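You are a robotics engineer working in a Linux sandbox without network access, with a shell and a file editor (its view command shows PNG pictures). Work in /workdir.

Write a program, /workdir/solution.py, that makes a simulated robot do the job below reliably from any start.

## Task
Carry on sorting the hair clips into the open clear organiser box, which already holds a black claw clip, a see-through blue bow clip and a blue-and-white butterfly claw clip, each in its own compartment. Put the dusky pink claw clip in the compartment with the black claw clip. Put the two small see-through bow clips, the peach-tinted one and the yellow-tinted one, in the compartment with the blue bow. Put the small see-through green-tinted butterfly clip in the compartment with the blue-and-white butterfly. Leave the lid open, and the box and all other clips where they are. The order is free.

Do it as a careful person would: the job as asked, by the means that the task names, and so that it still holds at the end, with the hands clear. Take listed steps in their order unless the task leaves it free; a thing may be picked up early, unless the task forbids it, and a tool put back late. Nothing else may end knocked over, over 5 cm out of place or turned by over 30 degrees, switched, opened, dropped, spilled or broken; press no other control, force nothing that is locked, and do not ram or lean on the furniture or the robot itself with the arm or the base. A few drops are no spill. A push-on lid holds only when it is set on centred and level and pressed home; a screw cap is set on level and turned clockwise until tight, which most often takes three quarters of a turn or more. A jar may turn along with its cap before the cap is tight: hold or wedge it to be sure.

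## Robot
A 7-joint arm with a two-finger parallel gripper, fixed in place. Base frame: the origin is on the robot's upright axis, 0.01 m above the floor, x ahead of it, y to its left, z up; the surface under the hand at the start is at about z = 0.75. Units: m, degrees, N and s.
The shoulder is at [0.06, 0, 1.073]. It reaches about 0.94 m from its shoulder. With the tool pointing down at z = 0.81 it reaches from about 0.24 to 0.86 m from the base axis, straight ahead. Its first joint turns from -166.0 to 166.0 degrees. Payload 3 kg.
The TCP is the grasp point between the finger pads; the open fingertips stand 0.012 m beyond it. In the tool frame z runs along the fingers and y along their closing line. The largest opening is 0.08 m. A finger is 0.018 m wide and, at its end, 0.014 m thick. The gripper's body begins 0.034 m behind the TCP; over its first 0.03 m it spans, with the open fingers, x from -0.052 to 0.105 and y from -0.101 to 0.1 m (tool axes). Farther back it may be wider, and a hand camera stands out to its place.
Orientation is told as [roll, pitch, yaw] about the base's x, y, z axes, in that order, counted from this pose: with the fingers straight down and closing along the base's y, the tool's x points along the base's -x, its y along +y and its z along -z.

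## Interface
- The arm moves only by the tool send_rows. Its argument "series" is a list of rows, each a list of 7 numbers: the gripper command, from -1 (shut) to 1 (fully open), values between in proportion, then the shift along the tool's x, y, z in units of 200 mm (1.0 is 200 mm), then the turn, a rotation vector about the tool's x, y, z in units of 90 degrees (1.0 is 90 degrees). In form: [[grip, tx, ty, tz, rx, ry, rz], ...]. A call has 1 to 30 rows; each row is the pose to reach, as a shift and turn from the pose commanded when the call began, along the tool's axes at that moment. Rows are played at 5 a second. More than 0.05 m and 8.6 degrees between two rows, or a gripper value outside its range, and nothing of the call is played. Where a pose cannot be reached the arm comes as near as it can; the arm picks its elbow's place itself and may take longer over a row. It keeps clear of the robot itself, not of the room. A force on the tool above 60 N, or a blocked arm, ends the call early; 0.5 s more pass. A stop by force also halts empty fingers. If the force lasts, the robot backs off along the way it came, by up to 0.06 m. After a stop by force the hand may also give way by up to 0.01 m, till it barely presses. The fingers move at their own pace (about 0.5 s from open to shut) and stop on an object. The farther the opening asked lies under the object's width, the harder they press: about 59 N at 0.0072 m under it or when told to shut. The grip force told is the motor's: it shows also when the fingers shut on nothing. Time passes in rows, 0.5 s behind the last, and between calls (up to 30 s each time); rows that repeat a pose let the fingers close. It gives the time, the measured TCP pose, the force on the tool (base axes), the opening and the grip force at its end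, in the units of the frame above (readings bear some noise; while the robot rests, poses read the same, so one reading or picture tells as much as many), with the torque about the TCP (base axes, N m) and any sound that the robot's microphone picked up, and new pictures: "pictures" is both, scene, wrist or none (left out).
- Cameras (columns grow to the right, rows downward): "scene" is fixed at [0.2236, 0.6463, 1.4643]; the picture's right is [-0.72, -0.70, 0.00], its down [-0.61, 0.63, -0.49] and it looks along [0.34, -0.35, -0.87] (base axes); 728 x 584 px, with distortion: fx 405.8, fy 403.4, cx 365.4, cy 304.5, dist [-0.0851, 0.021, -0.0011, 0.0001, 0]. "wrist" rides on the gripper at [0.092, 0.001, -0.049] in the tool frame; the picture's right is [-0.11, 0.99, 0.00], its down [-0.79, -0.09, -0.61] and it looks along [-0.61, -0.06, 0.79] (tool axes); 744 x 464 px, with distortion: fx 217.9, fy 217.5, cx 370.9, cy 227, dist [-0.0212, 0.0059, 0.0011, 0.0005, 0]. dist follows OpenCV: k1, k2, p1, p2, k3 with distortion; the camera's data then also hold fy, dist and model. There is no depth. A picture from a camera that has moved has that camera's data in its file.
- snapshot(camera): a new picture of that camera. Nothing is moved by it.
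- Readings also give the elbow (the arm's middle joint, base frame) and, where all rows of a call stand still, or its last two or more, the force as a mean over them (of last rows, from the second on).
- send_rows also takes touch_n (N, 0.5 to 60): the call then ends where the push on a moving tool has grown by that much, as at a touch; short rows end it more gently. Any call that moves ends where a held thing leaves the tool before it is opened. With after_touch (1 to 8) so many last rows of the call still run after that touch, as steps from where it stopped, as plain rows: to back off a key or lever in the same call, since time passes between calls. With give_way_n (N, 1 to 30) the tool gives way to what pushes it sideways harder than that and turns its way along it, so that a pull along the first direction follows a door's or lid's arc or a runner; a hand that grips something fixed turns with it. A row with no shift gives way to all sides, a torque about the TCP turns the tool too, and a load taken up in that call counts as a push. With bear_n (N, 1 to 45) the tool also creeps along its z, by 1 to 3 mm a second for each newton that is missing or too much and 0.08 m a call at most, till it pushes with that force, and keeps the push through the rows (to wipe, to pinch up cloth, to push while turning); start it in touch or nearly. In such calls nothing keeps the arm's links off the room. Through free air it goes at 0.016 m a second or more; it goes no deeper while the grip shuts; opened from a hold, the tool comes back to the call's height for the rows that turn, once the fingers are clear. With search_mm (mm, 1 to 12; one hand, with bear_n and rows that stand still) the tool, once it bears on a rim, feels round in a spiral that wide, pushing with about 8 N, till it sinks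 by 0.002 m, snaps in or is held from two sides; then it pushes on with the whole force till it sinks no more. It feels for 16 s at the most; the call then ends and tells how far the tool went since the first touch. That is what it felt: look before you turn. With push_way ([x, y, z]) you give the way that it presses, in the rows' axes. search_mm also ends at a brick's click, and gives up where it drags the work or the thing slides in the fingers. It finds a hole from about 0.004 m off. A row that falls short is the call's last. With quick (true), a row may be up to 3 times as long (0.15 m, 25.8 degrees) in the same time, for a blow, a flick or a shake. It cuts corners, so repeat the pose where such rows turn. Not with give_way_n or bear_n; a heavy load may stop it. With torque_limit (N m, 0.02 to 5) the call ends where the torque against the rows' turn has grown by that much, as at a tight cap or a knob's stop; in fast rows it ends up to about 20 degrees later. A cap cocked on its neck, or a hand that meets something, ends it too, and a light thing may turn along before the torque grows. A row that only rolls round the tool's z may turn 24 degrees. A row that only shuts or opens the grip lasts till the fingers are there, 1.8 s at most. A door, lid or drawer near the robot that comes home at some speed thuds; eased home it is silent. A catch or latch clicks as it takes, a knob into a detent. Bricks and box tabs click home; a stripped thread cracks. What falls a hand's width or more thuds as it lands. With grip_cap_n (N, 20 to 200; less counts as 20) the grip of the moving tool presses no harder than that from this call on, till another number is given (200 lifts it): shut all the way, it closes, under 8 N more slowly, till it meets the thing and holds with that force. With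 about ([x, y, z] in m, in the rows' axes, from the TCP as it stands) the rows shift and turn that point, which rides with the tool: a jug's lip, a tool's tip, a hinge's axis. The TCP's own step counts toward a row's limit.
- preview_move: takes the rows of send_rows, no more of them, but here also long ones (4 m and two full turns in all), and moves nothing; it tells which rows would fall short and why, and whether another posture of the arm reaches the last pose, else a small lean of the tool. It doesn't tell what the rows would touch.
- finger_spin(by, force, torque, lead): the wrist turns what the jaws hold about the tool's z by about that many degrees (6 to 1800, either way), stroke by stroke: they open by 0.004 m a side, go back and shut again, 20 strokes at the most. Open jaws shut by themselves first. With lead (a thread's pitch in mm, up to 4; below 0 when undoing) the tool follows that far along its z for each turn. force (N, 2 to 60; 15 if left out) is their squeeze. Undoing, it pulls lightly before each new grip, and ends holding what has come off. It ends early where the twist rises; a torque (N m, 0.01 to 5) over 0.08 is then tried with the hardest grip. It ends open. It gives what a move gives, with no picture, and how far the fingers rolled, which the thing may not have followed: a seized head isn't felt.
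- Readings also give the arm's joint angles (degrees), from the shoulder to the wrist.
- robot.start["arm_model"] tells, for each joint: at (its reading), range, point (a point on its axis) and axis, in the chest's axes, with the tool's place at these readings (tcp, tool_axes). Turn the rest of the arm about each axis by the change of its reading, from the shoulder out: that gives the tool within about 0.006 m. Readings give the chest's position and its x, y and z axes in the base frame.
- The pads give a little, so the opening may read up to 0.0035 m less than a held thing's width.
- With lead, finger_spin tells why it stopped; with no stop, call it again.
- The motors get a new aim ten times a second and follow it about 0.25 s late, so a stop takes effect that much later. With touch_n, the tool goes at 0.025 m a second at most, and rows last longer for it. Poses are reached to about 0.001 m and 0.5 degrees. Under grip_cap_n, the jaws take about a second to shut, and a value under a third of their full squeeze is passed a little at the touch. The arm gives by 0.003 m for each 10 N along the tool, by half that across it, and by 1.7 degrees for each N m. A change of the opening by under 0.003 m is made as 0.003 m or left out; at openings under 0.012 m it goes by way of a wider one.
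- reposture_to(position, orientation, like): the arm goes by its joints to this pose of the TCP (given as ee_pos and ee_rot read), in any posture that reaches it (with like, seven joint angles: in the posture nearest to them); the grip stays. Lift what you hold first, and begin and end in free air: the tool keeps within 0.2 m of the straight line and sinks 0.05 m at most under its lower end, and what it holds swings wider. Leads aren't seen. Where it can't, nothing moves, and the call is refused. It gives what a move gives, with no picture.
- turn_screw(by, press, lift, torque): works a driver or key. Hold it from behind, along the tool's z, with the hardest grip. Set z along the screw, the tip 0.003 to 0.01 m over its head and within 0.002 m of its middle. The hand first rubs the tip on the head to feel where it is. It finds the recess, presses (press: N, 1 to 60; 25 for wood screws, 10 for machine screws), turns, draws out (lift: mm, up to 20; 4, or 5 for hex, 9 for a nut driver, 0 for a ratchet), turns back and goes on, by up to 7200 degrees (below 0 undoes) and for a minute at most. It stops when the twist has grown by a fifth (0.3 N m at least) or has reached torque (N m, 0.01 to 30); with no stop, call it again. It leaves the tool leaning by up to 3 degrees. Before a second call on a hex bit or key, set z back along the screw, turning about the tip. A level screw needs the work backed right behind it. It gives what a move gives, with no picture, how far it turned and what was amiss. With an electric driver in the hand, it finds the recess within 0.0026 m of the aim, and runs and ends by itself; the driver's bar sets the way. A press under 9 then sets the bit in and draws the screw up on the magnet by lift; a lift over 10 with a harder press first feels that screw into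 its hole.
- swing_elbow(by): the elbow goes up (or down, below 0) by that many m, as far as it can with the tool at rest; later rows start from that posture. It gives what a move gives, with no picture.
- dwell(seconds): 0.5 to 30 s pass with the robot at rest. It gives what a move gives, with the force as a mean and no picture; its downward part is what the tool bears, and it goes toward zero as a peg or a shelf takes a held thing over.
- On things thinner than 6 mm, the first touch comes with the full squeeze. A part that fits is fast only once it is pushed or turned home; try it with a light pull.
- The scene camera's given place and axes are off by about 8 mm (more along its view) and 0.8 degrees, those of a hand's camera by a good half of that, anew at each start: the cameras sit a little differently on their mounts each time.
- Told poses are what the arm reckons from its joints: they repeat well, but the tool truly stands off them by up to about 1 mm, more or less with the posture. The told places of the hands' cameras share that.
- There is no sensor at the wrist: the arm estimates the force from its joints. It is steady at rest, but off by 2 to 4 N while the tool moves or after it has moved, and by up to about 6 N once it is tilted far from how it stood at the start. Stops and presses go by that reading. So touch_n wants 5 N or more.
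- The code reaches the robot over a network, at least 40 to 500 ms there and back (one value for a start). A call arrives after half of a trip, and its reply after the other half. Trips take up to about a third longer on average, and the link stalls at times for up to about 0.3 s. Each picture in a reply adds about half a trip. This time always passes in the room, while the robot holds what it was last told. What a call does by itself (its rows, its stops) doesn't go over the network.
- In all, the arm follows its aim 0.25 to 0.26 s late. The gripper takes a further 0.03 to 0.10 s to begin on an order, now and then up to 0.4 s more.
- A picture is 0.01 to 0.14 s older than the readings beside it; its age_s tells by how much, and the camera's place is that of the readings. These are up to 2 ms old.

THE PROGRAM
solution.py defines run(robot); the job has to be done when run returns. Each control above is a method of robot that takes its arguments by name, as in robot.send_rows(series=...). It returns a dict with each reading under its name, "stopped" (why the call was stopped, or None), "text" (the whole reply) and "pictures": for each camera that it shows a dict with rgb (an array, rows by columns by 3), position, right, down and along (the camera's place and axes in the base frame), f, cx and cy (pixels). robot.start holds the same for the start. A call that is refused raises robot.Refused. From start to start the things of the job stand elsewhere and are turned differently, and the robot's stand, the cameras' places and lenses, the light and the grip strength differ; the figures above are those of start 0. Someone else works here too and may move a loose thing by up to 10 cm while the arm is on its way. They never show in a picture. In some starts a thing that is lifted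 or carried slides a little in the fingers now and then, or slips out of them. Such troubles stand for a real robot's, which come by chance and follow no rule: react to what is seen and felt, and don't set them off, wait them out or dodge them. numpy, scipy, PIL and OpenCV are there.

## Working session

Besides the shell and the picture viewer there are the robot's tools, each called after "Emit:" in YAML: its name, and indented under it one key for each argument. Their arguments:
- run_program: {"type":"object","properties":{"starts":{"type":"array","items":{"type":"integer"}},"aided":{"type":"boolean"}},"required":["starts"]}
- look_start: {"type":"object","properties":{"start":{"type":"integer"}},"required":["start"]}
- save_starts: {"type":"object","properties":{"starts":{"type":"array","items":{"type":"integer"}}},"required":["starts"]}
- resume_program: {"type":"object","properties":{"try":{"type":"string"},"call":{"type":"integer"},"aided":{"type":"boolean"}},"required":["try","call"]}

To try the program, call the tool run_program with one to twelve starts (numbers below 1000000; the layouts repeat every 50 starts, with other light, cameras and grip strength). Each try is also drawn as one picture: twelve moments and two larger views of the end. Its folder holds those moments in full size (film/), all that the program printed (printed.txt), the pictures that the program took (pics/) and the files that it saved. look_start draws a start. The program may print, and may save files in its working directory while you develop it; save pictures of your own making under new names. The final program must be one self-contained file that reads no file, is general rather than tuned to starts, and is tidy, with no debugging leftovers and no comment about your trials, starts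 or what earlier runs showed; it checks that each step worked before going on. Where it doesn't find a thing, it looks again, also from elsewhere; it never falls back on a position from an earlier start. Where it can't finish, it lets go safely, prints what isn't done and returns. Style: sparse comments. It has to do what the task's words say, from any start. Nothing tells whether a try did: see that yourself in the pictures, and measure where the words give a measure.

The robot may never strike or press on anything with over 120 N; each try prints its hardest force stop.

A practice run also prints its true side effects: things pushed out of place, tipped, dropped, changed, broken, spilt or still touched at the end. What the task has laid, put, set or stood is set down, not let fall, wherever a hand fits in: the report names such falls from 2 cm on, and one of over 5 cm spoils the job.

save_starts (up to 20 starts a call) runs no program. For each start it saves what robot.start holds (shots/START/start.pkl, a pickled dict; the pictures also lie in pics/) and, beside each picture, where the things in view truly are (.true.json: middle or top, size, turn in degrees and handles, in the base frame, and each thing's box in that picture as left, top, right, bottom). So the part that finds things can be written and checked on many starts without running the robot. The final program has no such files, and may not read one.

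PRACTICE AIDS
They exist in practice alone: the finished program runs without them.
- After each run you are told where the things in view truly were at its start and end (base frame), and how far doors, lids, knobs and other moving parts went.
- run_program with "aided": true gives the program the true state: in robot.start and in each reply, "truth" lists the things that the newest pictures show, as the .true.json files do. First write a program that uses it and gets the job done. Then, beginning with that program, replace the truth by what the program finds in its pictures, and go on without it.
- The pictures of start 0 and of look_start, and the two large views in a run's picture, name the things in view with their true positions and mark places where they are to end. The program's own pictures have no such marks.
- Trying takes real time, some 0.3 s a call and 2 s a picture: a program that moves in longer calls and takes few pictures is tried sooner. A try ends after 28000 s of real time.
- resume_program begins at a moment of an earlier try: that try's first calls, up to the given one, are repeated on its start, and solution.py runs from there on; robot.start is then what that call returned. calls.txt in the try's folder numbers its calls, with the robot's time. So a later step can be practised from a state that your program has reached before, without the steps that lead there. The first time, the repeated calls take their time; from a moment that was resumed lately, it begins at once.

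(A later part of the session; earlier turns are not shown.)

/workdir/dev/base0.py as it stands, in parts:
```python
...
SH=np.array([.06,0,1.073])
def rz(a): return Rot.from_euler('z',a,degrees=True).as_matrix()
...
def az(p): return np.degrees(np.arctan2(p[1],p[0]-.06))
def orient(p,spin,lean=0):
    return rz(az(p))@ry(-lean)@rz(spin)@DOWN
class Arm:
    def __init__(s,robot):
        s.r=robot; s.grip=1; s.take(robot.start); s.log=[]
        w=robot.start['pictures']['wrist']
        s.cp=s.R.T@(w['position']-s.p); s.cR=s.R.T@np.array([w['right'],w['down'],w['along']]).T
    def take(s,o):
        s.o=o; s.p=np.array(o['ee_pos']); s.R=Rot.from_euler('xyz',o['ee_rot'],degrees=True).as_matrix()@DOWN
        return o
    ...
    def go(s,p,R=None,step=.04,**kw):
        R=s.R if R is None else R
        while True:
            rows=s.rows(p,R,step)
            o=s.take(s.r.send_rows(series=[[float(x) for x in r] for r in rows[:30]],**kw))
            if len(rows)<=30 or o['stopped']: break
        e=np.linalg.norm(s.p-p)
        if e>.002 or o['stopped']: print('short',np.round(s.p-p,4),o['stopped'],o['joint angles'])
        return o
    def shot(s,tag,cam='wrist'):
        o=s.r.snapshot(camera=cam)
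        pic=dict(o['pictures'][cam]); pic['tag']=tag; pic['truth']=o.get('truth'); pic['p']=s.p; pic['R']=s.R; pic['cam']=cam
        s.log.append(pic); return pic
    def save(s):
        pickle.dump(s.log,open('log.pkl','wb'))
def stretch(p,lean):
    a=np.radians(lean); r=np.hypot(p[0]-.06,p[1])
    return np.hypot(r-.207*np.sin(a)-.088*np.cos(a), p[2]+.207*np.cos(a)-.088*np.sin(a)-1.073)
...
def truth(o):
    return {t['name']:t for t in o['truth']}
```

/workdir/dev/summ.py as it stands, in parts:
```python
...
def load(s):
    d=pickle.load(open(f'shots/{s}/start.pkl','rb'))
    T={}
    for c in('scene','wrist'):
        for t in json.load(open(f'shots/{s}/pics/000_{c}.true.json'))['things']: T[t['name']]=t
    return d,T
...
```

Emit:
run_program:
  starts: [1,4,7,12]
  aided: true

```text
start 1: the program ran to its end; ended at 21 s after 19 calls; force stops 0; side effects: none; picture: runs/004_start1/film.png
truly, at the start (base frame, m): pink claw hair clip middle [0.665, 0.307, 0.767], turned -18.0 degrees; organiser box first compartment top [0.78, 0.216, 0.764], turned -101.0 degrees; peach bow hair clip middle [0.475, 0.373, 0.768], turned -5.0 degrees; organiser box third compartment top [0.767, 0.142, 0.764], turned -101.0 degrees; green butterfly hair clip middle [0.624, 0.462, 0.768], turned -116.0 degrees; organiser box fifth compartment top [0.753, 0.068, 0.764], turned -101.0 degrees; yellow bow hair clip middle [0.505, 0.237, 0.768], turned -149.0 degrees; pink bear hair clip middle [0.552, 0.11, 0.769], turned -92.0 degrees; silver bow hair clip middle [0.471, 0.054, 0.768], turned -20.0 degrees; cream spotted bow hair clip middle [0.524, 0.08, 0.77], turned -5.0 degrees; cream spotted bow hair clip jaw middle [0.52, 0.081, 0.764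], turned to -0.0 degrees (shut 0.0, open 24.0); black flat hair clip jaw middle [0.601, 0.136, 0.772], turned to -0.0 degrees (shut 0.0, open 26.0); blue star hair clip middle [0.588, 0.114, 0.768], turned -102.0 degrees; long pale pink hair clip middle [0.572, 0.089, 0.767], turned -2.0 degrees; black flat hair clip middle [0.605, 0.129, 0.769], turned -43.0 degrees; lilac flower hair clip middle [0.601, 0.086, 0.774], turned 9.0 degrees
truly, at the end (base frame, m): pink claw hair clip middle [0.665, 0.307, 0.767], turned -18.0 degrees; organiser box first compartment top [0.78, 0.216, 0.764], turned -101.0 degrees; peach bow hair clip middle [0.475, 0.373, 0.768], turned -5.0 degrees; organiser box third compartment top [0.767, 0.142, 0.764], turned -101.0 degrees; green butterfly hair clip middle [0.624, 0.462, 0.768], turned -116.0 degrees; organiser box fifth compartment top [0.753, 0.068, 0.764], turned -101.0 degrees; yellow bow hair clip middle [0.505, 0.237, 0.768], turned -149.0 degrees; black claw hair clip jaw middle [0.802, 0.212, 0.779], turned to -0.0 degrees (shut 0.0, open 52.0); black claw hair clip middle [0.8, 0.212, 0.77], turned -104.0 degrees; clear organiser box middle [0.76, 0.124, 0.789], turned -101.0 degrees; blue bow hair clip middle [0.784, 0.139, 0.772], turned -103.0 degrees; yellow box handle middle [0.841, 0.109, 0.792], turned to 0.3 degrees (shut 0.0, open 90.0); blue butterfly claw hair clip jaw middle [0.767, 0.065, 0.788], turned to -0.0 degrees (shut 0.0, open 52.0); organiser box lid middle [0.866, 0.104, 0.793], turned to 194.0 degrees (shut 0.0, open 194.0); blue butterfly claw hair clip middle [0.767, 0.065, 0.774], turned -118.0 degrees; frosted flat hair clip jaw middle [0.653, 0.11, 0.767], turned to -0.0 degrees (shut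 0.0, open 26.0)
truly, parts that move: cream spotted bow hair clip jaw turns from 0 (shut) to 24 (open) degrees: -0 at the start, -0 to -0 on the way, -0 at the end; black flat hair clip jaw turns from 0 (shut) to 26 (open) degrees: -0 at the start, -0 to -0 on the way, -0 at the end; frosted flat hair clip jaw turns from 0 (shut) to 26 (open) degrees: -0 at the start, -0 to -0 on the way, -0 at the end; blue star hair clip jaw turns from 0 (shut) to 24 (open) degrees: -0 at the start, -0 to -0 on the way, -0 at the end; lilac flower hair clip jaw turns from 0 (shut) to 24 (open) degrees: -0 at the start, -0 to -0 on the way, -0 at the end; blue bow hair clip jaw turns from 0 (shut) to 24 (open) degrees: -0 at the start, -0 to -0 on the way, -0 at the end; black claw hair clip jaw turns from 0 (shut) to 52 (open) degrees: -0 at the start, -0 to -0 on the way, -0 at the end; blue butterfly claw hair clip jaw turns from 0 (shut) to 52 (open) degrees: -0 at the start, -0 to -0 on the way, -0 at the end
short [-0.0016 -0.0098 -0.0055] None [65.6, 79.5, -83.4, 93.6, 84.5, 78.6, 118.9]

start 4: the program ran to its end; ended at 24 s after 19 calls; force stops 0; side effects: none; picture: runs/004_start4/film.png
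truly, at the start (base frame, m): pink claw hair clip middle [0.731, 0.358, 0.758], turned -31.0 degrees; organiser box first compartment top [0.76, 0.234, 0.755], turned -80.0 degrees; peach bow hair clip middle [0.647, 0.336, 0.759], turned 176.0 degrees; organiser box third compartment top [0.773, 0.16, 0.755], turned -80.0 degrees; green butterfly hair clip middle [0.738, 0.488, 0.759], turned 5.0 degrees; organiser box fifth compartment top [0.786, 0.086, 0.755], turned -80.0 degrees; yellow bow hair clip middle [0.621, 0.411, 0.759], turned -119.0 degrees
truly, at the end (base frame, m): pink claw hair clip middle [0.731, 0.358, 0.758], turned -31.0 degrees; organiser box first compartment top [0.76, 0.234, 0.755], turned -80.0 degrees; peach bow hair clip middle [0.647, 0.336, 0.759], turned 176.0 degrees; organiser box third compartment top [0.773, 0.16, 0.755], turned -80.0 degrees; green butterfly hair clip middle [0.738, 0.488, 0.759], turned 5.0 degrees; organiser box fifth compartment top [0.786, 0.086, 0.755], turned -80.0 degrees; yellow bow hair clip middle [0.621, 0.411, 0.759], turned -119.0 degrees; black claw hair clip jaw middle [0.782, 0.238, 0.77], turned to -0.0 degrees (shut 0.0, open 52.0); black claw hair clip middle [0.78, 0.238, 0.761], turned -83.0 degrees; clear organiser box middle [0.773, 0.141, 0.78], turned -80.0 degrees; blue bow hair clip middle [0.791, 0.164, 0.763], turned -83.0 degrees; black flat hair clip jaw middle [0.651, 0.191, 0.758], turned to -0.0 degrees (shut 0.0, open 26.0); black flat hair clip middle [0.655, 0.184, 0.753], turned -62.0 degrees; frosted flat hair clip jaw middle [0.676, 0.135, 0.758], turned to -0.0 degrees (shut 0.0, open 26.0); yellow box handle middle [0.855, 0.156, 0.783], turned to 0.3 degrees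 (shut 0.0, open 90.0); frosted flat hair clip middle [0.676, 0.127, 0.753], turned -94.0 degrees
truly, parts that move: pink flat hair clip jaw turns from 0 (shut) to 26 (open) degrees: -0 at the start, -0 to -0 on the way, -0 at the end; frosted flat hair clip jaw turns from 0 (shut) to 26 (open) degrees: -0 at the start, -0 to -0 on the way, -0 at the end; lilac flower hair clip jaw turns from 0 (shut) to 24 (open) degrees: -0 at the start, -0 to -0 on the way, -0 at the end; long pale pink hair clip jaw turns from 0 (shut) to 24 (open) degrees: -0 at the start, -0 to -0 on the way, -0 at the end; blue bow hair clip jaw turns from 0 (shut) to 24 (open) degrees: -0 at the start, -0 to -0 on the way, -0 at the end; black claw hair clip jaw turns from 0 (shut) to 52 (open) degrees: -0 at the start, -0 to -0 on the way, -0 at the end; blue butterfly claw hair clip jaw turns from 0 (shut) to 52 (open) degrees: -0 at the start, -0 to -0 on the way, -0 at the end; yellow box handle turns from 0 (shut) to 90 (open) degrees: 0.3 at the start, 0.3 to 0.3 on the way, 0.3 at the end
short [ 0.002  -0.0095 -0.0057] None [63.2, 85.3, -86.5, 88.4, 89.8, 82.3, 118.9]

start 7: the program ran to its end; ended at 32 s after 19 calls; force stops 0; side effects: none; picture: runs/004_start7/film.png
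truly, at the start (base frame, m): pink claw hair clip middle [0.622, 0.243, 0.774], turned -24.0 degrees; organiser box first compartment top [0.703, 0.153, 0.771], turned -65.0 degrees; peach bow hair clip middle [0.53, 0.243, 0.774], turned 23.0 degrees; organiser box third compartment top [0.735, 0.085, 0.771], turned -65.0 degrees; green butterfly hair clip middle [0.713, 0.458, 0.774], turned 156.0 degrees; organiser box fifth compartment top [0.766, 0.017, 0.771], turned -65.0 degrees; yellow bow hair clip middle [0.662, 0.365, 0.774], turned -15.0 degrees; clear shell hair clip middle [0.556, 0.308, 0.775], turned -37.0 degrees; tumbler middle [0.419, 0.741, 0.815], turned -72.0 degrees; lid middle [0.506, 0.811, 0.978], turned -123.0 degrees; pink claw hair clip jaw middle [0.622, 0.246, 0.788], turned to -0.0 degrees (shut 0.0, open 52.0); water bottle middle [0.506, 0.811, 0.874], turned -123.0 degrees
truly, at the end (base frame, m): pink claw hair clip middle [0.622, 0.243, 0.774], turned -24.0 degrees; organiser box first compartment top [0.703, 0.153, 0.771], turned -65.0 degrees; peach bow hair clip middle [0.53, 0.243, 0.774], turned 23.0 degrees; organiser box third compartment top [0.735, 0.085, 0.771], turned -65.0 degrees; green butterfly hair clip middle [0.713, 0.458, 0.774], turned 156.0 degrees; organiser box fifth compartment top [0.766, 0.017, 0.771], turned -65.0 degrees; yellow bow hair clip middle [0.662, 0.365, 0.774], turned -15.0 degrees; black claw hair clip jaw middle [0.723, 0.162, 0.785], turned to -0.0 degrees (shut 0.0, open 52.0); black claw hair clip middle [0.721, 0.161, 0.776], turned -68.0 degrees; clear organiser box middle [0.74, 0.066, 0.795], turned -65.0 degrees; blue bow hair clip middle [0.751, 0.093, 0.779], turned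 -68.0 degrees; blue bow hair clip jaw middle [0.752, 0.093, 0.773], turned to -0.0 degrees (shut 0.0, open 24.0); yellow box handle middle [0.815, 0.101, 0.799], turned to 0.3 degrees (shut 0.0, open 90.0); blue butterfly claw hair clip jaw middle [0.78, 0.022, 0.795], turned to -0.0 degrees (shut 0.0, open 52.0); black flat hair clip jaw middle [0.59, 0.05, 0.779], turned to -0.0 degrees (shut 0.0, open 26.0); organiser box lid middle [0.837, 0.111, 0.799], turned to 194.0 degrees (shut 0.0, open 194.0)
truly, parts that move: pink claw hair clip jaw turns from 0 (shut) to 52 (open) degrees: -0 at the start, -0 to -0 on the way, -0 at the end; lilac flower hair clip jaw turns from 0 (shut) to 24 (open) degrees: -0 at the start, -0 to -0 on the way, -0 at the end; black flat hair clip jaw turns from 0 (shut) to 26 (open) degrees: -0 at the start, -0 to -0 on the way, -0 at the end; frosted flat hair clip jaw turns from 0 (shut) to 26 (open) degrees: -0 at the start, -0 to -0 on the way, -0 at the end; pink flat hair clip jaw turns from 0 (shut) to 26 (open) degrees: -0 at the start, -0 to -0 on the way, -0 at the end; blue star hair clip jaw turns from 0 (shut) to 24 (open) degrees: -0 at the start, -0 to -0 on the way, -0 at the end; black claw hair clip jaw turns from 0 (shut) to 52 (open) degrees: -0 at the start, -0 to -0 on the way, -0 at the end; blue bow hair clip jaw turns from 0 (shut) to 24 (open) degrees: -0 at the start, -0 to -0 on the way, -0 at the end
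short [ 0.0021 -0.0061 -0.0034] None [64.7, 90.3, -93.1, 99.9, 95.3, 88.6, 118.9]

start 12: the program ran to its end; ended at 22 s after 19 calls; force stops 0; side effects: none; picture: runs/004_start12/film.png
truly, at the start (base frame, m): pink claw hair clip middle [0.672, 0.34, 0.757], turned -16.0 degrees; organiser box first compartment top [0.772, 0.239, 0.754], turned -93.0 degrees; peach bow hair clip middle [0.581, 0.409, 0.757], turned 19.0 degrees; green butterfly hair clip middle [0.692, 0.471, 0.757], turned -93.0 degrees; organiser box fifth compartment top [0.765, 0.089, 0.754], turned -93.0 degrees; yellow bow hair clip middle [0.59, 0.351, 0.757], turned 168.0 degrees; white plush rabbit middle [0.58, -0.041, 0.767]; pink plush hair clip jaw middle [0.671, -0.03, 0.784], turned to -0.0 degrees (shut 0.0, open 24.0); pink plush hair clip middle [0.675, -0.029, 0.78], turned 0.0 degrees; pink flat hair clip jaw middle [0.588, 0.047, 0.762], turned to -0.0 degrees (shut 0.0, open 26.0); pink flat hair clip middle [0.582, 0.043, 0.757], turned -151.0 degrees; blue flat hair clip middle [0.587, 0.033, 0.752], turned -129.0 degrees; blue flat hair clip jaw middle [0.592, 0.039, 0.756], turned to -0.0 degrees (shut 0.0, open 26.0); pink plush middle [0.679, -0.019, 0.764]; silver bow hair clip middle [0.551, 0.101, 0.758], turned -20.0 degrees; cotton bud tub lid middle [0.647, -0.427, 0.836], turned -139.0 degrees
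truly, at the end (base frame, m): pink claw hair clip middle [0.672, 0.34, 0.757], turned -16.0 degrees; organiser box first compartment top [0.772, 0.239, 0.754], turned -93.0 degrees; peach bow hair clip middle [0.581, 0.409, 0.757], turned 19.0 degrees; organiser box third compartment top [0.768, 0.164, 0.754], turned -93.0 degrees; green butterfly hair clip middle [0.692, 0.471, 0.757], turned -93.0 degrees; yellow bow hair clip middle [0.59, 0.351, 0.757], turned 168.0 degrees; black claw hair clip jaw middle [0.794, 0.238, 0.768], turned to -0.0 degrees (shut 0.0, open 52.0); black claw hair clip middle [0.792, 0.238, 0.759], turned -96.0 degrees; clear organiser box middle [0.764, 0.146, 0.778], turned -93.0 degrees; blue bow hair clip middle [0.786, 0.164, 0.762], turned -95.0 degrees; yellow box handle middle [0.847, 0.142, 0.782], turned to 0.3 degrees (shut 0.0, open 90.0); frosted flat hair clip jaw middle [0.66, 0.175, 0.756], turned to -0.0 degrees (shut 0.0, open 26.0); frosted flat hair clip middle [0.661, 0.168, 0.752], turned -78.0 degrees; organiser box lid middle [0.871, 0.14, 0.782], turned to 194.0 degrees (shut 0.0, open 194.0); pink claw hair clip jaw middle [0.672, 0.343, 0.771], turned to -0.0 degrees (shut 0.0, open 52.0); black flat hair clip jaw middle [0.611, 0.181, 0.761], turned to -0.0 degrees (shut 0.0, open 26.0)
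truly, parts that move: pink plush hair clip jaw turns from 0 (shut) to 24 (open) degrees: -0 at the start, -0 to -0 on the way, -0 at the end; pink flat hair clip jaw turns from 0 (shut) to 26 (open) degrees: -0 at the start, -0 to -0 on the way, -0 at the end; blue flat hair clip jaw turns from 0 (shut) to 26 (open) degrees: -0 at the start, -0 to -0 on the way, -0 at the end; black flat hair clip jaw turns from 0 (shut) to 26 (open) degrees: -0 at the start, -0 to -0 on the way, -0 at the end; frosted flat hair clip jaw turns from 0 (shut) to 26 (open) degrees: -0 at the start, -0 to -0 on the way, -0 at the end; blue star hair clip jaw turns from 0 (shut) to 24 (open) degrees: -0 at the start, -0 to -0 on the way, -0 at the end; lilac flower hair clip jaw turns from 0 (shut) to 24 (open) degrees: -0 at the start, -0 to -0 on the way, -0 at the end; black claw hair clip jaw turns from 0 (shut) to 52 (open) degrees: -0 at the start, -0 to -0 on the way, -0 at the end
short [-0.0007 -0.0105 -0.0049] None [65.5, 82.7, -84.5, 91.0, 87.2, 80.4, 118.8]
```

```bash
cd /workdir; cat > dev/u.py <<'E'
import numpy as np, cv2, pickle, glob, json, os
def L(run): return pickle.load(open(f'/workdir/runs/{run}/log.pkl','rb'))
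def bgr(p): return np.ascontiguousarray(p['rgb'][...,::-1])
def grid(ims,n,fn='/workdir/dev/m.png',sc=1):
    h=max(i.shape[0] for i in ims); w=max(i.shape[1] for i in ims)
    out=np.zeros((h*-(-len(ims)//n),w*n,3),np.uint8)
    for k,i in enumerate(ims):
        if i.ndim==2: i=np.dstack([i]*3)
        out[k//n*h:k//n*h+i.shape[0],k%n*w:k%n*w+i.shape[1]]=np.clip(i,0,255)
    if sc!=1: out=cv2.resize(out,None,fx=sc,fy=sc,interpolation=cv2.INTER_CUBIC if sc>1 else cv2.INTER_AREA)
    cv2.imwrite(fn,out)
def TT(log):
    T={}
    for p in log:
        for t in p.get('truth') or []: T[t['name']]=t
    return T
def proj(p,X):
    X=np.asarray(X,float); C=(X-p['position'])@np.array([p['right'],p['down'],p['along']]).T
    x=C[...,0]/C[...,2]; y=C[...,1]/C[...,2]; r=x*x+y*y; k1,k2,p1,p2,k3=p['dist']
    g=1+k1*r+k2*r*r+k3*r**3
    return np.stack([p['f']*(x*g+2*p1*x*y+p2*(r+2*x*x))+p['cx'],p['fy']*(y*g+p1*(r+2*y*y)+2*p2*x*y)+p['cy']],-1)
E
cd dev; python3 -c "
from u import *
l=L('004_start12'); T=TT(l)
for n in T:
    if any(k in n for k in ('claw','box','blue bow')): print({k:v for k,v in T[n].items() if k not in('box','moves','shut_open')})
grid([bgr(l[i])*1.5 for i in (2,4,5,7)],2)
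"
```

```text
{'name': 'pink claw hair clip', 'centre': [0.672, 0.34, 0.757], 'size': [0.037, 0.016, 0.032], 'yaw': -16.0, 'tilt': 104, 'foot_top_z': [0.745, 0.769]}
{'name': 'organiser box first compartment', 'top': [0.772, 0.239, 0.754], 'size': [0.036, 0.09], 'yaw': -93.0}
{'name': 'organiser box third compartment', 'top': [0.768, 0.164, 0.754], 'size': [0.036, 0.09], 'yaw': -93.0}
{'name': 'organiser box fifth compartment', 'top': [0.765, 0.089, 0.754], 'size': [0.036, 0.09], 'yaw': -93.0}
{'name': 'clear organiser box', 'centre': [0.764, 0.146, 0.778], 'size': [0.23, 0.106, 0.055], 'yaw': -93.0, 'tilt': 0, 'foot_top_z': [0.751, 0.806]}
{'name': 'blue bow hair clip', 'centre': [0.786, 0.164, 0.762], 'size': [0.041, 0.03, 0.011], 'yaw': -95.0, 'tilt': 0, 'foot_top_z': [0.756, 0.767]}
{'name': 'black claw hair clip jaw', 'centre': [0.794, 0.238, 0.768], 'handles': [[0.806, 0.237, 0.768]], 'axis': [0.1, 0.99, 0.0], 'pivot': [0.797, 0.238, 0.763], 'now': -0.0}
{'name': 'blue bow hair clip jaw', 'centre': [0.788, 0.164, 0.755], 'handles': [[0.789, 0.176, 0.755]], 'axis': [1.0, -0.1, 0.0], 'pivot': [0.788, 0.17, 0.758], 'now': -0.0}
{'name': 'black claw hair clip', 'centre': [0.792, 0.238, 0.759], 'size': [0.03, 0.011, 0.029], 'yaw': -96.0, 'tilt': 97, 'foot_top_z': [0.752, 0.766]}
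{'name': 'blue butterfly claw hair clip jaw', 'centre': [0.779, 0.088, 0.777], 'handles': [[0.793, 0.083, 0.777]], 'axis': [0.34, 0.94, -0.01], 'pivot': [0.784, 0.086, 0.769], 'now': -0.0}
{'name': 'yellow box handle', 'centre': [0.847, 0.142, 0.782], 'handles': [[0.833, 0.142, 0.785]], 'axis': [-0.05, -1.0, 0.0], 'pivot': [0.882, 0.14, 0.773], 'now': 0.3}
{'name': 'blue butterfly claw hair clip', 'centre': [0.779, 0.088, 0.764], 'size': [0.038, 0.016, 0.033], 'yaw': -110.0, 'tilt': 91, 'foot_top_z': [0.755, 0.772]}
{'name': 'organiser box lid', 'centre': [0.871, 0.14, 0.782], 'handles': [[0.921, 0.063, 0.773]], 'axis': [0.05, 1.0, 0.0], 'pivot': [0.821, 0.143, 0.804], 'now': 194.0}
```

View /workdir/dev/m.png

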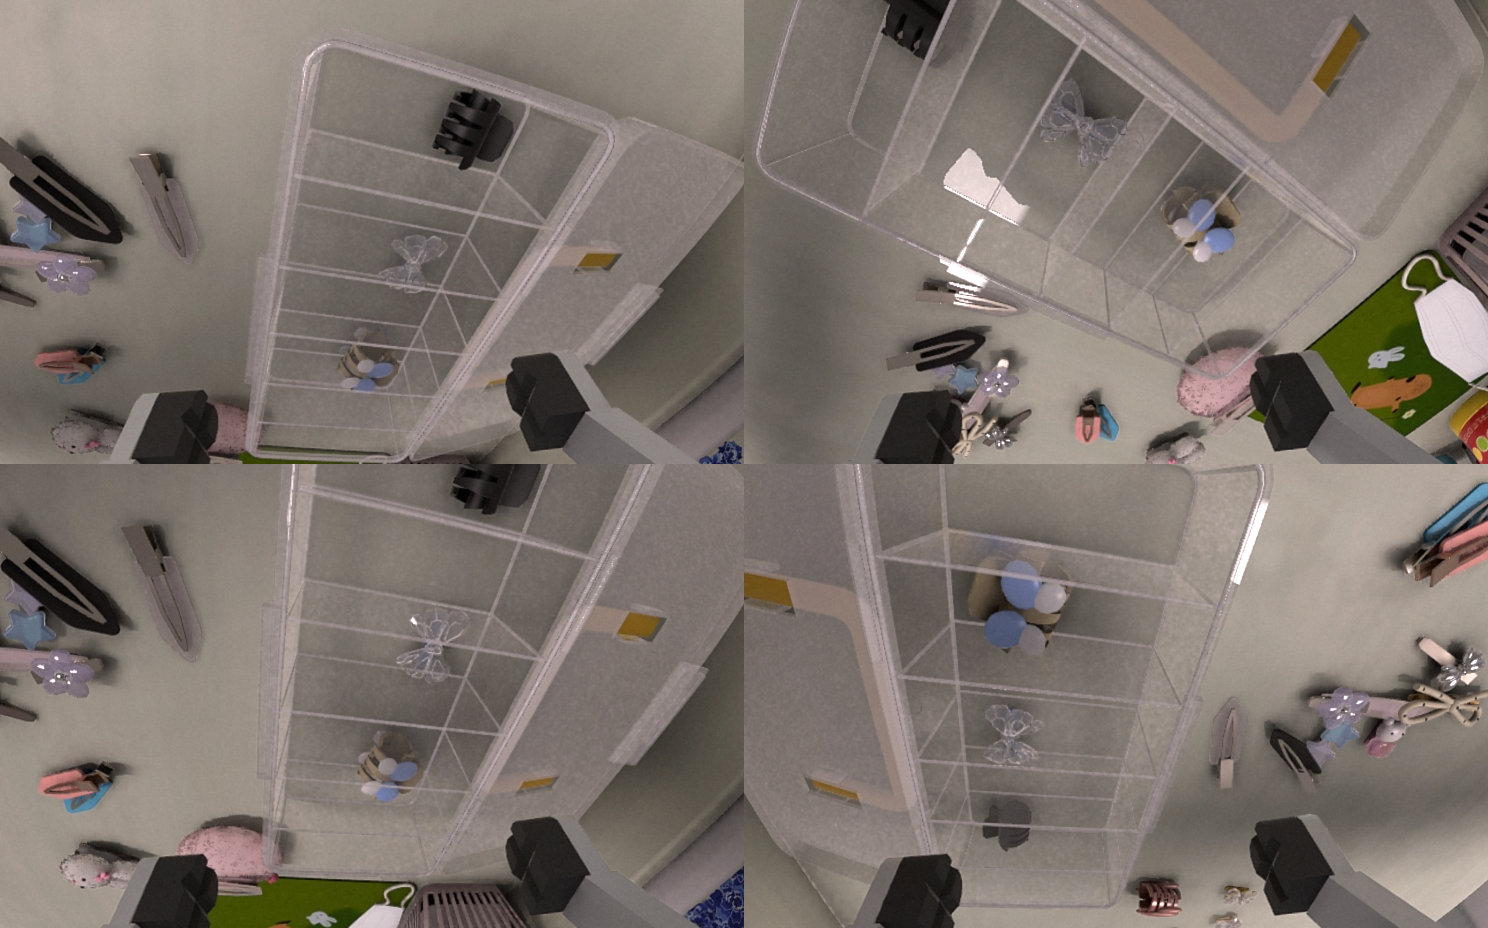

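```bash
cd /workdir
cat > dev/ex3.py <<'E'
def run(robot):
    a=Arm(robot)
    T=truth(robot.start); Z=np.array([0,0,1.])
    sc=robot.start['pictures']['scene']
    # hand pictures
    al=sc['along']; 
    p=sc['position']+.42*al
    print('p',p)
    for spin in (0,-90):
        z=np.array([np.cos(np.radians(az(p))),np.sin(np.radians(az(p))),-.8]); z-=al*(z@al); z/=np.linalg.norm(z)
        y=-al; x=np.cross(y,z)
        R=np.array([x,y,z]).T@rz(-spin)
        a.go(p+.03*z,R); a.shot('hand','scene'); print(a.o['joint angles'])
    p=np.array([.5,.35,.95])
    a.take(robot.reposture_to(position=list(p),orientation=[0,0,az(p)],like=[40,10,0,110,0,55,0]))
    print(a.o['joint angles'])
    d=np.array([np.cos(np.radians(33)),np.sin(np.radians(33)),0])
    for lean,r in ((0,.78),(20,.83),(30,.85),(35,.86),(40,.87),(45,.875),(50,.88)):
        c=SH*[1,1,0]+r*d+.79*Z
        a.go(np.r_[a.p[:2],max(a.p[2],.82)]) 
        a.go(c+.04*Z,orient(c,-120,lean)) if lean==0 else None
        a.go(c+.04*Z,orient(c,-180,lean)); a.go(c,orient(c,-180,lean))
        o=a.go(c-.04*Z,orient(c,-180,lean),step=.002,touch_n=6)
        print('lean',lean,a.p,o['wrist_force'],o['wrist_torque'],'expected tip',a.p[2]-.012*np.cos(np.radians(lean))-.009*np.sin(np.radians(lean)))
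        a.go(c)
    for lean in (45,40,35,30,20):
        c=SH*[1,1,0]+.90*d+.785*Z
        o=a.go(c,orient(c,-180,lean),step=.01)
        print('reach',lean,np.hypot(a.p[0]-.06,a.p[1]),a.p[2],np.degrees(np.arccos(-a.R[2,2])),stretch(a.p,np.degrees(np.arccos(-a.R[2,2]))))
    a.save()
E
cat dev/base0.py dev/ex3.py > solution.py
```

```text
(no output)
```

Emit:
run_program:
  starts: [0]
  aided: true

```text
start 0: the program ran to its end; ended at 22428 s after 20904 calls; force stops 0; side effects: none; picture: runs/005_start0/film.png
truly, at the start (base frame, m): pink claw hair clip middle [0.647, 0.412, 0.756], turned -25.0 degrees; organiser box first compartment top [0.749, 0.305, 0.753], turned -88.0 degrees; peach bow hair clip middle [0.755, 0.561, 0.757], turned -103.0 degrees; organiser box third compartment top [0.752, 0.23, 0.753], turned -88.0 degrees; green butterfly hair clip middle [0.531, 0.542, 0.757], turned -171.0 degrees; organiser box fifth compartment top [0.755, 0.155, 0.753], turned -88.0 degrees; yellow bow hair clip middle [0.715, 0.615, 0.757], turned 143.0 degrees; clear shell hair clip middle [0.601, 0.497, 0.757], turned -66.0 degrees; pink claw hair clip jaw middle [0.648, 0.415, 0.77], turned to -0.0 degrees (shut 0.0, open 52.0)
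truly, at the end (base frame, m): pink claw hair clip middle [0.647, 0.412, 0.756], turned -25.0 degrees; peach bow hair clip middle [0.755, 0.561, 0.757], turned -103.0 degrees; green butterfly hair clip middle [0.531, 0.542, 0.757], turned -171.0 degrees; organiser box fifth compartment top [0.755, 0.155, 0.753], turned -88.0 degrees; yellow bow hair clip middle [0.715, 0.615, 0.757], turned 143.0 degrees; yellow bow hair clip jaw middle [0.714, 0.614, 0.751], turned to -0.0 degrees (shut 0.0, open 24.0); clear shell hair clip middle [0.601, 0.497, 0.757], turned -66.0 degrees; yellow box handle middle [0.832, 0.215, 0.781], turned to 0.3 degrees (shut 0.0, open 90.0); clear organiser box middle [0.75, 0.211, 0.778], turned -88.0 degrees; organiser box lid middle [0.857, 0.216, 0.782], turned to 194.0 degrees (shut 0.0, open 194.0); organiser box latch middle [0.922, 0.218, 0.769], turned to 70.0 degrees (shut 0.0, open 100.0); blue butterfly claw hair clip jaw middle [0.77, 0.155, 0.777], turned to -0.0 degrees (shut 0.0, open 52.0); blue butterfly claw hair clip middle [0.77, 0.155, 0.763], turned -105.0 degrees; purple tissue pack middle [0.784, 0.857, 0.775]; white tissue middle [0.675, 0.857, 0.751], its own corners [[0.624, 0.939, 0.751], [0.636, 0.769, 0.751], [0.726, 0.776, 0.751], [0.714, 0.945, 0.751]], 100% lying open; panda phone stand middle [0.897, 0.904, 0.792], turned -87.0 degrees
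truly, parts that move: pink claw hair clip jaw turns from 0 (shut) to 52 (open) degrees: -0 at the start, -0 to -0 on the way, -0 at the end; black flat hair clip jaw turns from 0 (shut) to 26 (open) degrees: -0 at the start, -0 to -0 on the way, -0 at the end; black claw hair clip jaw turns from 0 (shut) to 52 (open) degrees: -0 at the start, -0 to -0 on the way, -0 at the end; frosted flat hair clip jaw turns from 0 (shut) to 26 (open) degrees: -0 at the start, -0 to -0 on the way, -0 at the end; yellow box handle turns from 0 (shut) to 90 (open) degrees: 0.3 at the start, 0.3 to 0.3 on the way, 0.3 at the end; organiser box lid turns from 0 (shut) to 194 (open) degrees: 194 at the start, 194 to 194 on the way, 194 at the end; organiser box latch turns from 0 (shut) to 100 (open) degrees: 70 at the start, 70 to 70 on the way, 70 at the end; yellow bow hair clip jaw turns from 0 (shut) to 24 (open) degrees: -0 at the start, -0 to -0 on the way, -0 at the end
8.7, 29.9, 119.0]
short [-0.0345 -0.0051  0.0465] None [61.7, 72.7, -39.8, 68.3, 89.8, 26.2, 118.8]
lean 35 [0.7468 0.4633 0.7965] [-3.0, -4.0, 1.0] [0.49, 0.0, 0.12] expected tip 0.7815079875413727
short [-0.033  -0.0051  0.0056] None [61.5, 73.0, -39.8, 67.8, 89.6, 26.3, 119.1]
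short [-0.0001 -0.0003 -0.0089] None [62.0, 70.9, -39.9, 69.6, 89.4, 26.3, 118.5]
short [-0.0416 -0.0103 -0.0187] None [62.0, 70.9, -39.9, 69.6, 89.3, 26.3, 118.6]
short [-0.0416 -0.0103  0.0212] None [62.0, 70.9, -39.9, 69.6, 89.3, 26.3, 118.6]
short [-0.0304 -0.0029  0.0487] None [58.7, 74.0, -36.0, 63.6, 90.4, 21.1, 118.4]
lean 40 [0.7592 0.4709 0.7987] [-0.7, -2.9, 0.5] [0.38, 0.16, 0.02] expected tip 0.7837223781953934
short [-0.0287 -0.0033  0.0085] None [58.5, 74.3, -36.1, 63.2, 90.0, 21.3, 118.8]
short [-0.0019 -0.0002 -0.0045] None [59.3, 71.8, -36.4, 65.6, 89.2, 21.7, 118.9]
short [-0.0327 -0.0068 -0.0129] None [60.1, 72.6, -38.4, 65.3, 90.6, 22.8, 119.3]
short [-0.0329 -0.0066  0.0257] None [59.9, 72.6, -37.9, 65.2, 91.5, 22.3, 118.1]
short [-0.0245 -0.0029  0.0527] None [57.3, 75.6, -35.1, 60.1, 91.4, 18.8, 118.8]
lean 45 [0.7693 0.4737 0.8027] [-2.4, -5.0, 0.2] [0.34, 0.03, 0.23] expected tip 0.7878507575950825
short [-0.0236 -0.0035  0.0119] None [57.1, 75.9, -35.2, 59.8, 91.2, 18.8, 119.0]
short [-0.0286 -0.0055 -0.0105] None [57.8, 73.3, -35.1, 62.1, 90.9, 18.9, 118.5]
short [-0.0263 -0.0055  0.0277] None [57.6, 74.1, -35.1, 61.1, 90.9, 18.2, 118.8]
short [-0.0192 -0.0053  0.0455] None [54.1, 78.0, -31.0, 55.1, 90.4, 13.9, 118.5]
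lean 50 [0.7788 0.474  0.7955] [-1.5, -2.1, -0.1] [0.23, 0.03, 0.1] expected tip 0.7808921486956907
short [-0.0188 -0.0061  0.0054] None [54.0, 78.1, -31.0, 55.0, 90.3, 14.0, 118.5]
short [-0.0357 -0.0169  0.0103] None [54.0, 78.1, -31.0, 55.0, 90.3, 14.0, 118.5]
reach 45 0.8608819315097745 0.7953 47.702858538358896 0.6797222960138878
short [-0.0357 -0.0169  0.0104] None [54.0, 78.1, -31.0, 55.0, 90.3, 14.0, 118.5]
reach 40 0.8608819315097745 0.7954 47.70285853835891 0.679692366288239
short [-0.0357 -0.0169  0.0104] None [54.0, 78.1, -31.0, 55.0, 90.3, 14.0, 118.5]
reach 35 0.8608819315097745 0.7954 47.702858538358896 0.6796923662882391
short [-0.0357 -0.0169  0.0104] None [54.0, 78.1, -31.0, 55.0, 90.3, 14.0, 118.5]
reach 30 0.8608819315097745 0.7954 47.702858538358896 0.6796923662882391
short [-0.0357 -0.0169  0.0104] None [54.0, 78.1, -31.0, 55.0, 90.3, 14.0, 118.5]
reach 20 0.8608819315097745 0.7954 47.70285853835891 0.679692366288239
```

```bash
cd /workdir; head -12 runs/005_start0/printed.txt | cut -c1-200; cd dev; python3 -c "
from u import *
l=L('005_start0')
grid([bgr(p)*1.3 for p in l],2)
"
```

```text
p [0.365896 0.499972 1.09722 ]
[74.0, -1.0, -15.3, 128.8, 148.1, 25.8, -89.9]
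[72.0, -1.0, -13.4, 128.9, 146.9, 26.3, 1.2]
[42.1, 11.1, -3.7, 123.3, 1.0, 45.6, -0.8]
short [0.     0.0005 0.04  ] None [65.0, 90.5, -84.9, 53.8, 87.5, 85.4, 118.8]
short [-0.0419  0.0082  0.0418] None [77.9, 76.2, -62.8, 82.9, 90.2, 57.7, 118.8]
lean 0 [0.6723 0.433  0.7918] [-0.7, -2.8, -1.8] [0.47, 0.04, -0.14] expected tip 0.7797999999999999
short [-0.0375  0.0067  0.0013] None [77.1, 76.4, -62.7, 82.1, 90.0, 57.8, 118.8]
short [ 0.0003  0.0001 -0.0125] None [78.3, 76.3, -65.1, 82.8, 90.5, 59.9, 119.2]
short [-0.0792 -0.0205 -0.0225] None [78.3, 76.3, -65.1, 82.8, 90.5, 59.9, 119.2]
short [-0.0792 -0.0205  0.0175] None [78.3, 76.3, -65.1, 82.8, 90.5, 59.9, 119.2]
short [-0.0448 -0.006   0.0407] None [70.7, 73.7, -52.8, 77.1, 91.4, 42.7, 118.5]
```

View /workdir/dev/m.png

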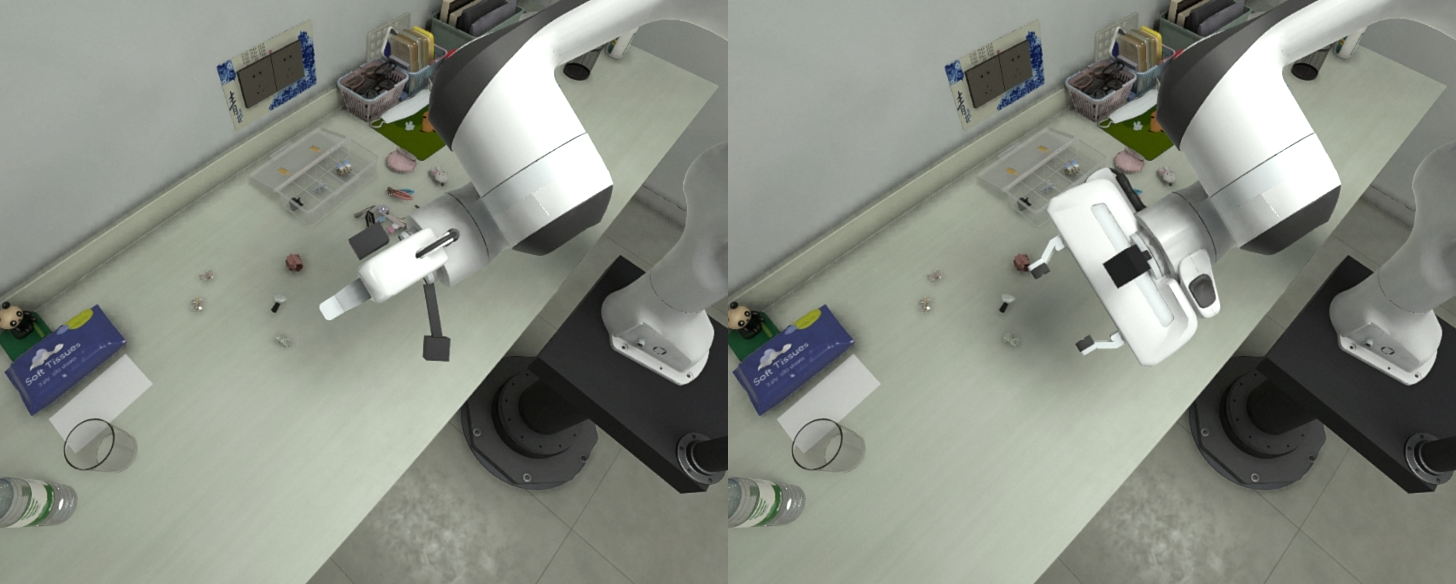

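```bash
cd /workdir
rm -rf runs/005_start0/printed.txt runs/005_start0/calls.txt
cat > dev/base0.py <<'E'
import numpy as np, cv2, pickle, time, os
from scipy.spatial.transform import Rotation as Rot
DOWN=np.diag([-1.,1.,-1.])
SH=np.array([.06,0,1.073]); Z=np.array([0,0,1.])
def rz(a): return Rot.from_euler('z',a,degrees=True).as_matrix()
def ry(a): return Rot.from_euler('y',a,degrees=True).as_matrix()
def rx(a): return Rot.from_euler('x',a,degrees=True).as_matrix()
def az(p): return np.degrees(np.arctan2(p[1],p[0]-.06))
def rad(p): return np.hypot(p[1],p[0]-.06)
def pol(r,a,z): return np.array([.06+r*np.cos(np.radians(a)),r*np.sin(np.radians(a)),z])
def wrap(a,m=360): return (a+m/2)%m-m/2
def orient(p,spin,lean=0):
    return rz(az(p))@ry(-lean)@rz(spin)@DOWN
class Arm:
    def __init__(s,robot,budget=400,secs=900):
        s.r=robot; s.grip=1; s.n=budget; s.end=time.time()+secs; s.take(robot.start); s.log=[]
        w=robot.start['pictures']['wrist']
        s.cp=s.R.T@(w['position']-s.p); s.cR=s.R.T@np.array([w['right'],w['down'],w['along']]).T
    def take(s,o):
        s.n-=1
        if s.n<0 or time.time()>s.end:
            s.save(); raise RuntimeError('budget')
        s.o=o; s.p=np.array(o['ee_pos']); s.R=Rot.from_euler('xyz',o['ee_rot'],degrees=True).as_matrix()@DOWN
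        M=rz(-az(s.p))@s.R@DOWN; s.lean=np.degrees(np.arctan2(-M[0,2],M[2,2])); M=ry(s.lean)@M
        s.spin=45+wrap(np.degrees(np.arctan2(M[1,0],M[0,0]))-45)
        return o
    def go(s,p,spin=None,lean=None,step=.04,hold=0,**kw):
        p=np.array(p,float); spin=s.spin if spin is None else spin; lean=s.lean if lean is None else lean
        for _ in range(4):
            n=int(max(1,np.ceil(np.linalg.norm(p-s.p)/step),np.ceil((abs(spin-s.spin)+abs(lean-s.lean)+1.3*abs(wrap(az(p)-az(s.p))))/8)))
            rows=[]
            for k in list(range(1,n+1))+[n]*hold:
                t=k/n; q=s.p+t*(p-s.p); R=orient(q,s.spin+t*(spin-s.spin),s.lean+t*(lean-s.lean))
                rows.append([float(x) for x in (s.grip,*(s.R.T@(q-s.p)/.2),*(Rot.from_matrix(s.R.T@R).as_rotvec(degrees=True)/90))])
            o=s.take(s.r.send_rows(series=rows[:30],**kw))
            if len(rows)<=30 or o['stopped']: break
        e=np.linalg.norm(s.p-p)
        if e>.002 or o['stopped']: print('short',np.round(s.p-p,4),o['stopped'],o['joint angles'])
        return o
    def jaws(s,w,n=3,**kw):
        s.grip=float(np.clip(w/.04-1,-1,1))
        return s.take(s.r.send_rows(series=[[s.grip,0,0,0,0,0,0]]*n,**kw))
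    def shot(s,tag,cam='wrist'):
        o=s.r.snapshot(camera=cam); s.n-=1
        pic=dict(o['pictures'][cam]); pic['tag']=tag; pic['truth']=o.get('truth'); pic['p']=s.p; pic['R']=s.R; pic['cam']=cam; pic['w']=s.o['width']; pic['q']=s.o['joint angles']
        s.log.append(pic); return pic
    def save(s):
        pickle.dump(s.log,open('log.pkl','wb'))
def stretch(p,lean):
    a=np.radians(lean); r=np.hypot(p[0]-.06,p[1])
    return np.hypot(r-.207*np.sin(a)-.088*np.cos(a), p[2]+.207*np.cos(a)-.088*np.sin(a)-1.073)
def minlean(p,L=.71):
    ls=np.arange(0,50,.5); s=np.array([stretch(p,l) for l in ls])
    return ls[np.argmax(s<=L)] if (s<=L).any() else ls[s.argmin()]
def truth(o):
    return {t['name']:t for t in o['truth']}
E
cat > dev/ex3.py <<'E'
def run(robot):
    a=Arm(robot,120,400)
    a.jaws(.04)
    for lean,r in ((0,.78),(20,.83),(30,.855),(35,.865),(40,.87),(45,.875),(50,.88)):
        c=pol(r,33,.79)
        a.go(c+.04*Z,180,lean); a.go(c)
        o=a.go(c-.04*Z,step=.002,touch_n=6)
        print('lean',lean,round(a.lean,1),a.p,o['wrist_force'],o['wrist_torque'],'tip %.4f'%(a.p[2]-.012*np.cos(np.radians(lean))-.009*np.sin(np.radians(lean))))
        a.go(c)
    for lean in (45,40,35,30,20,10,0):
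        c=pol(.90,33,.78)
        r0=max(r for r in np.arange(.7,.95,.001) if stretch(pol(r,33,.78),lean)<.7194)
        for dr in (-.012,-.006,-.003,0,.004):
            c=pol(r0+dr,33,.78)
            o=a.go(c,180,lean,step=.01,hold=2)
            print('reach %d want %.4f got %.4f z %.4f lean %.1f L %.4f'%(lean,r0+dr,rad(a.p),a.p[2],a.lean,stretch(a.p,a.lean)),o['joint angles'])
    a.save()
E
cat dev/base0.py dev/ex3.py > solution.py
```

```text
(no output)
```

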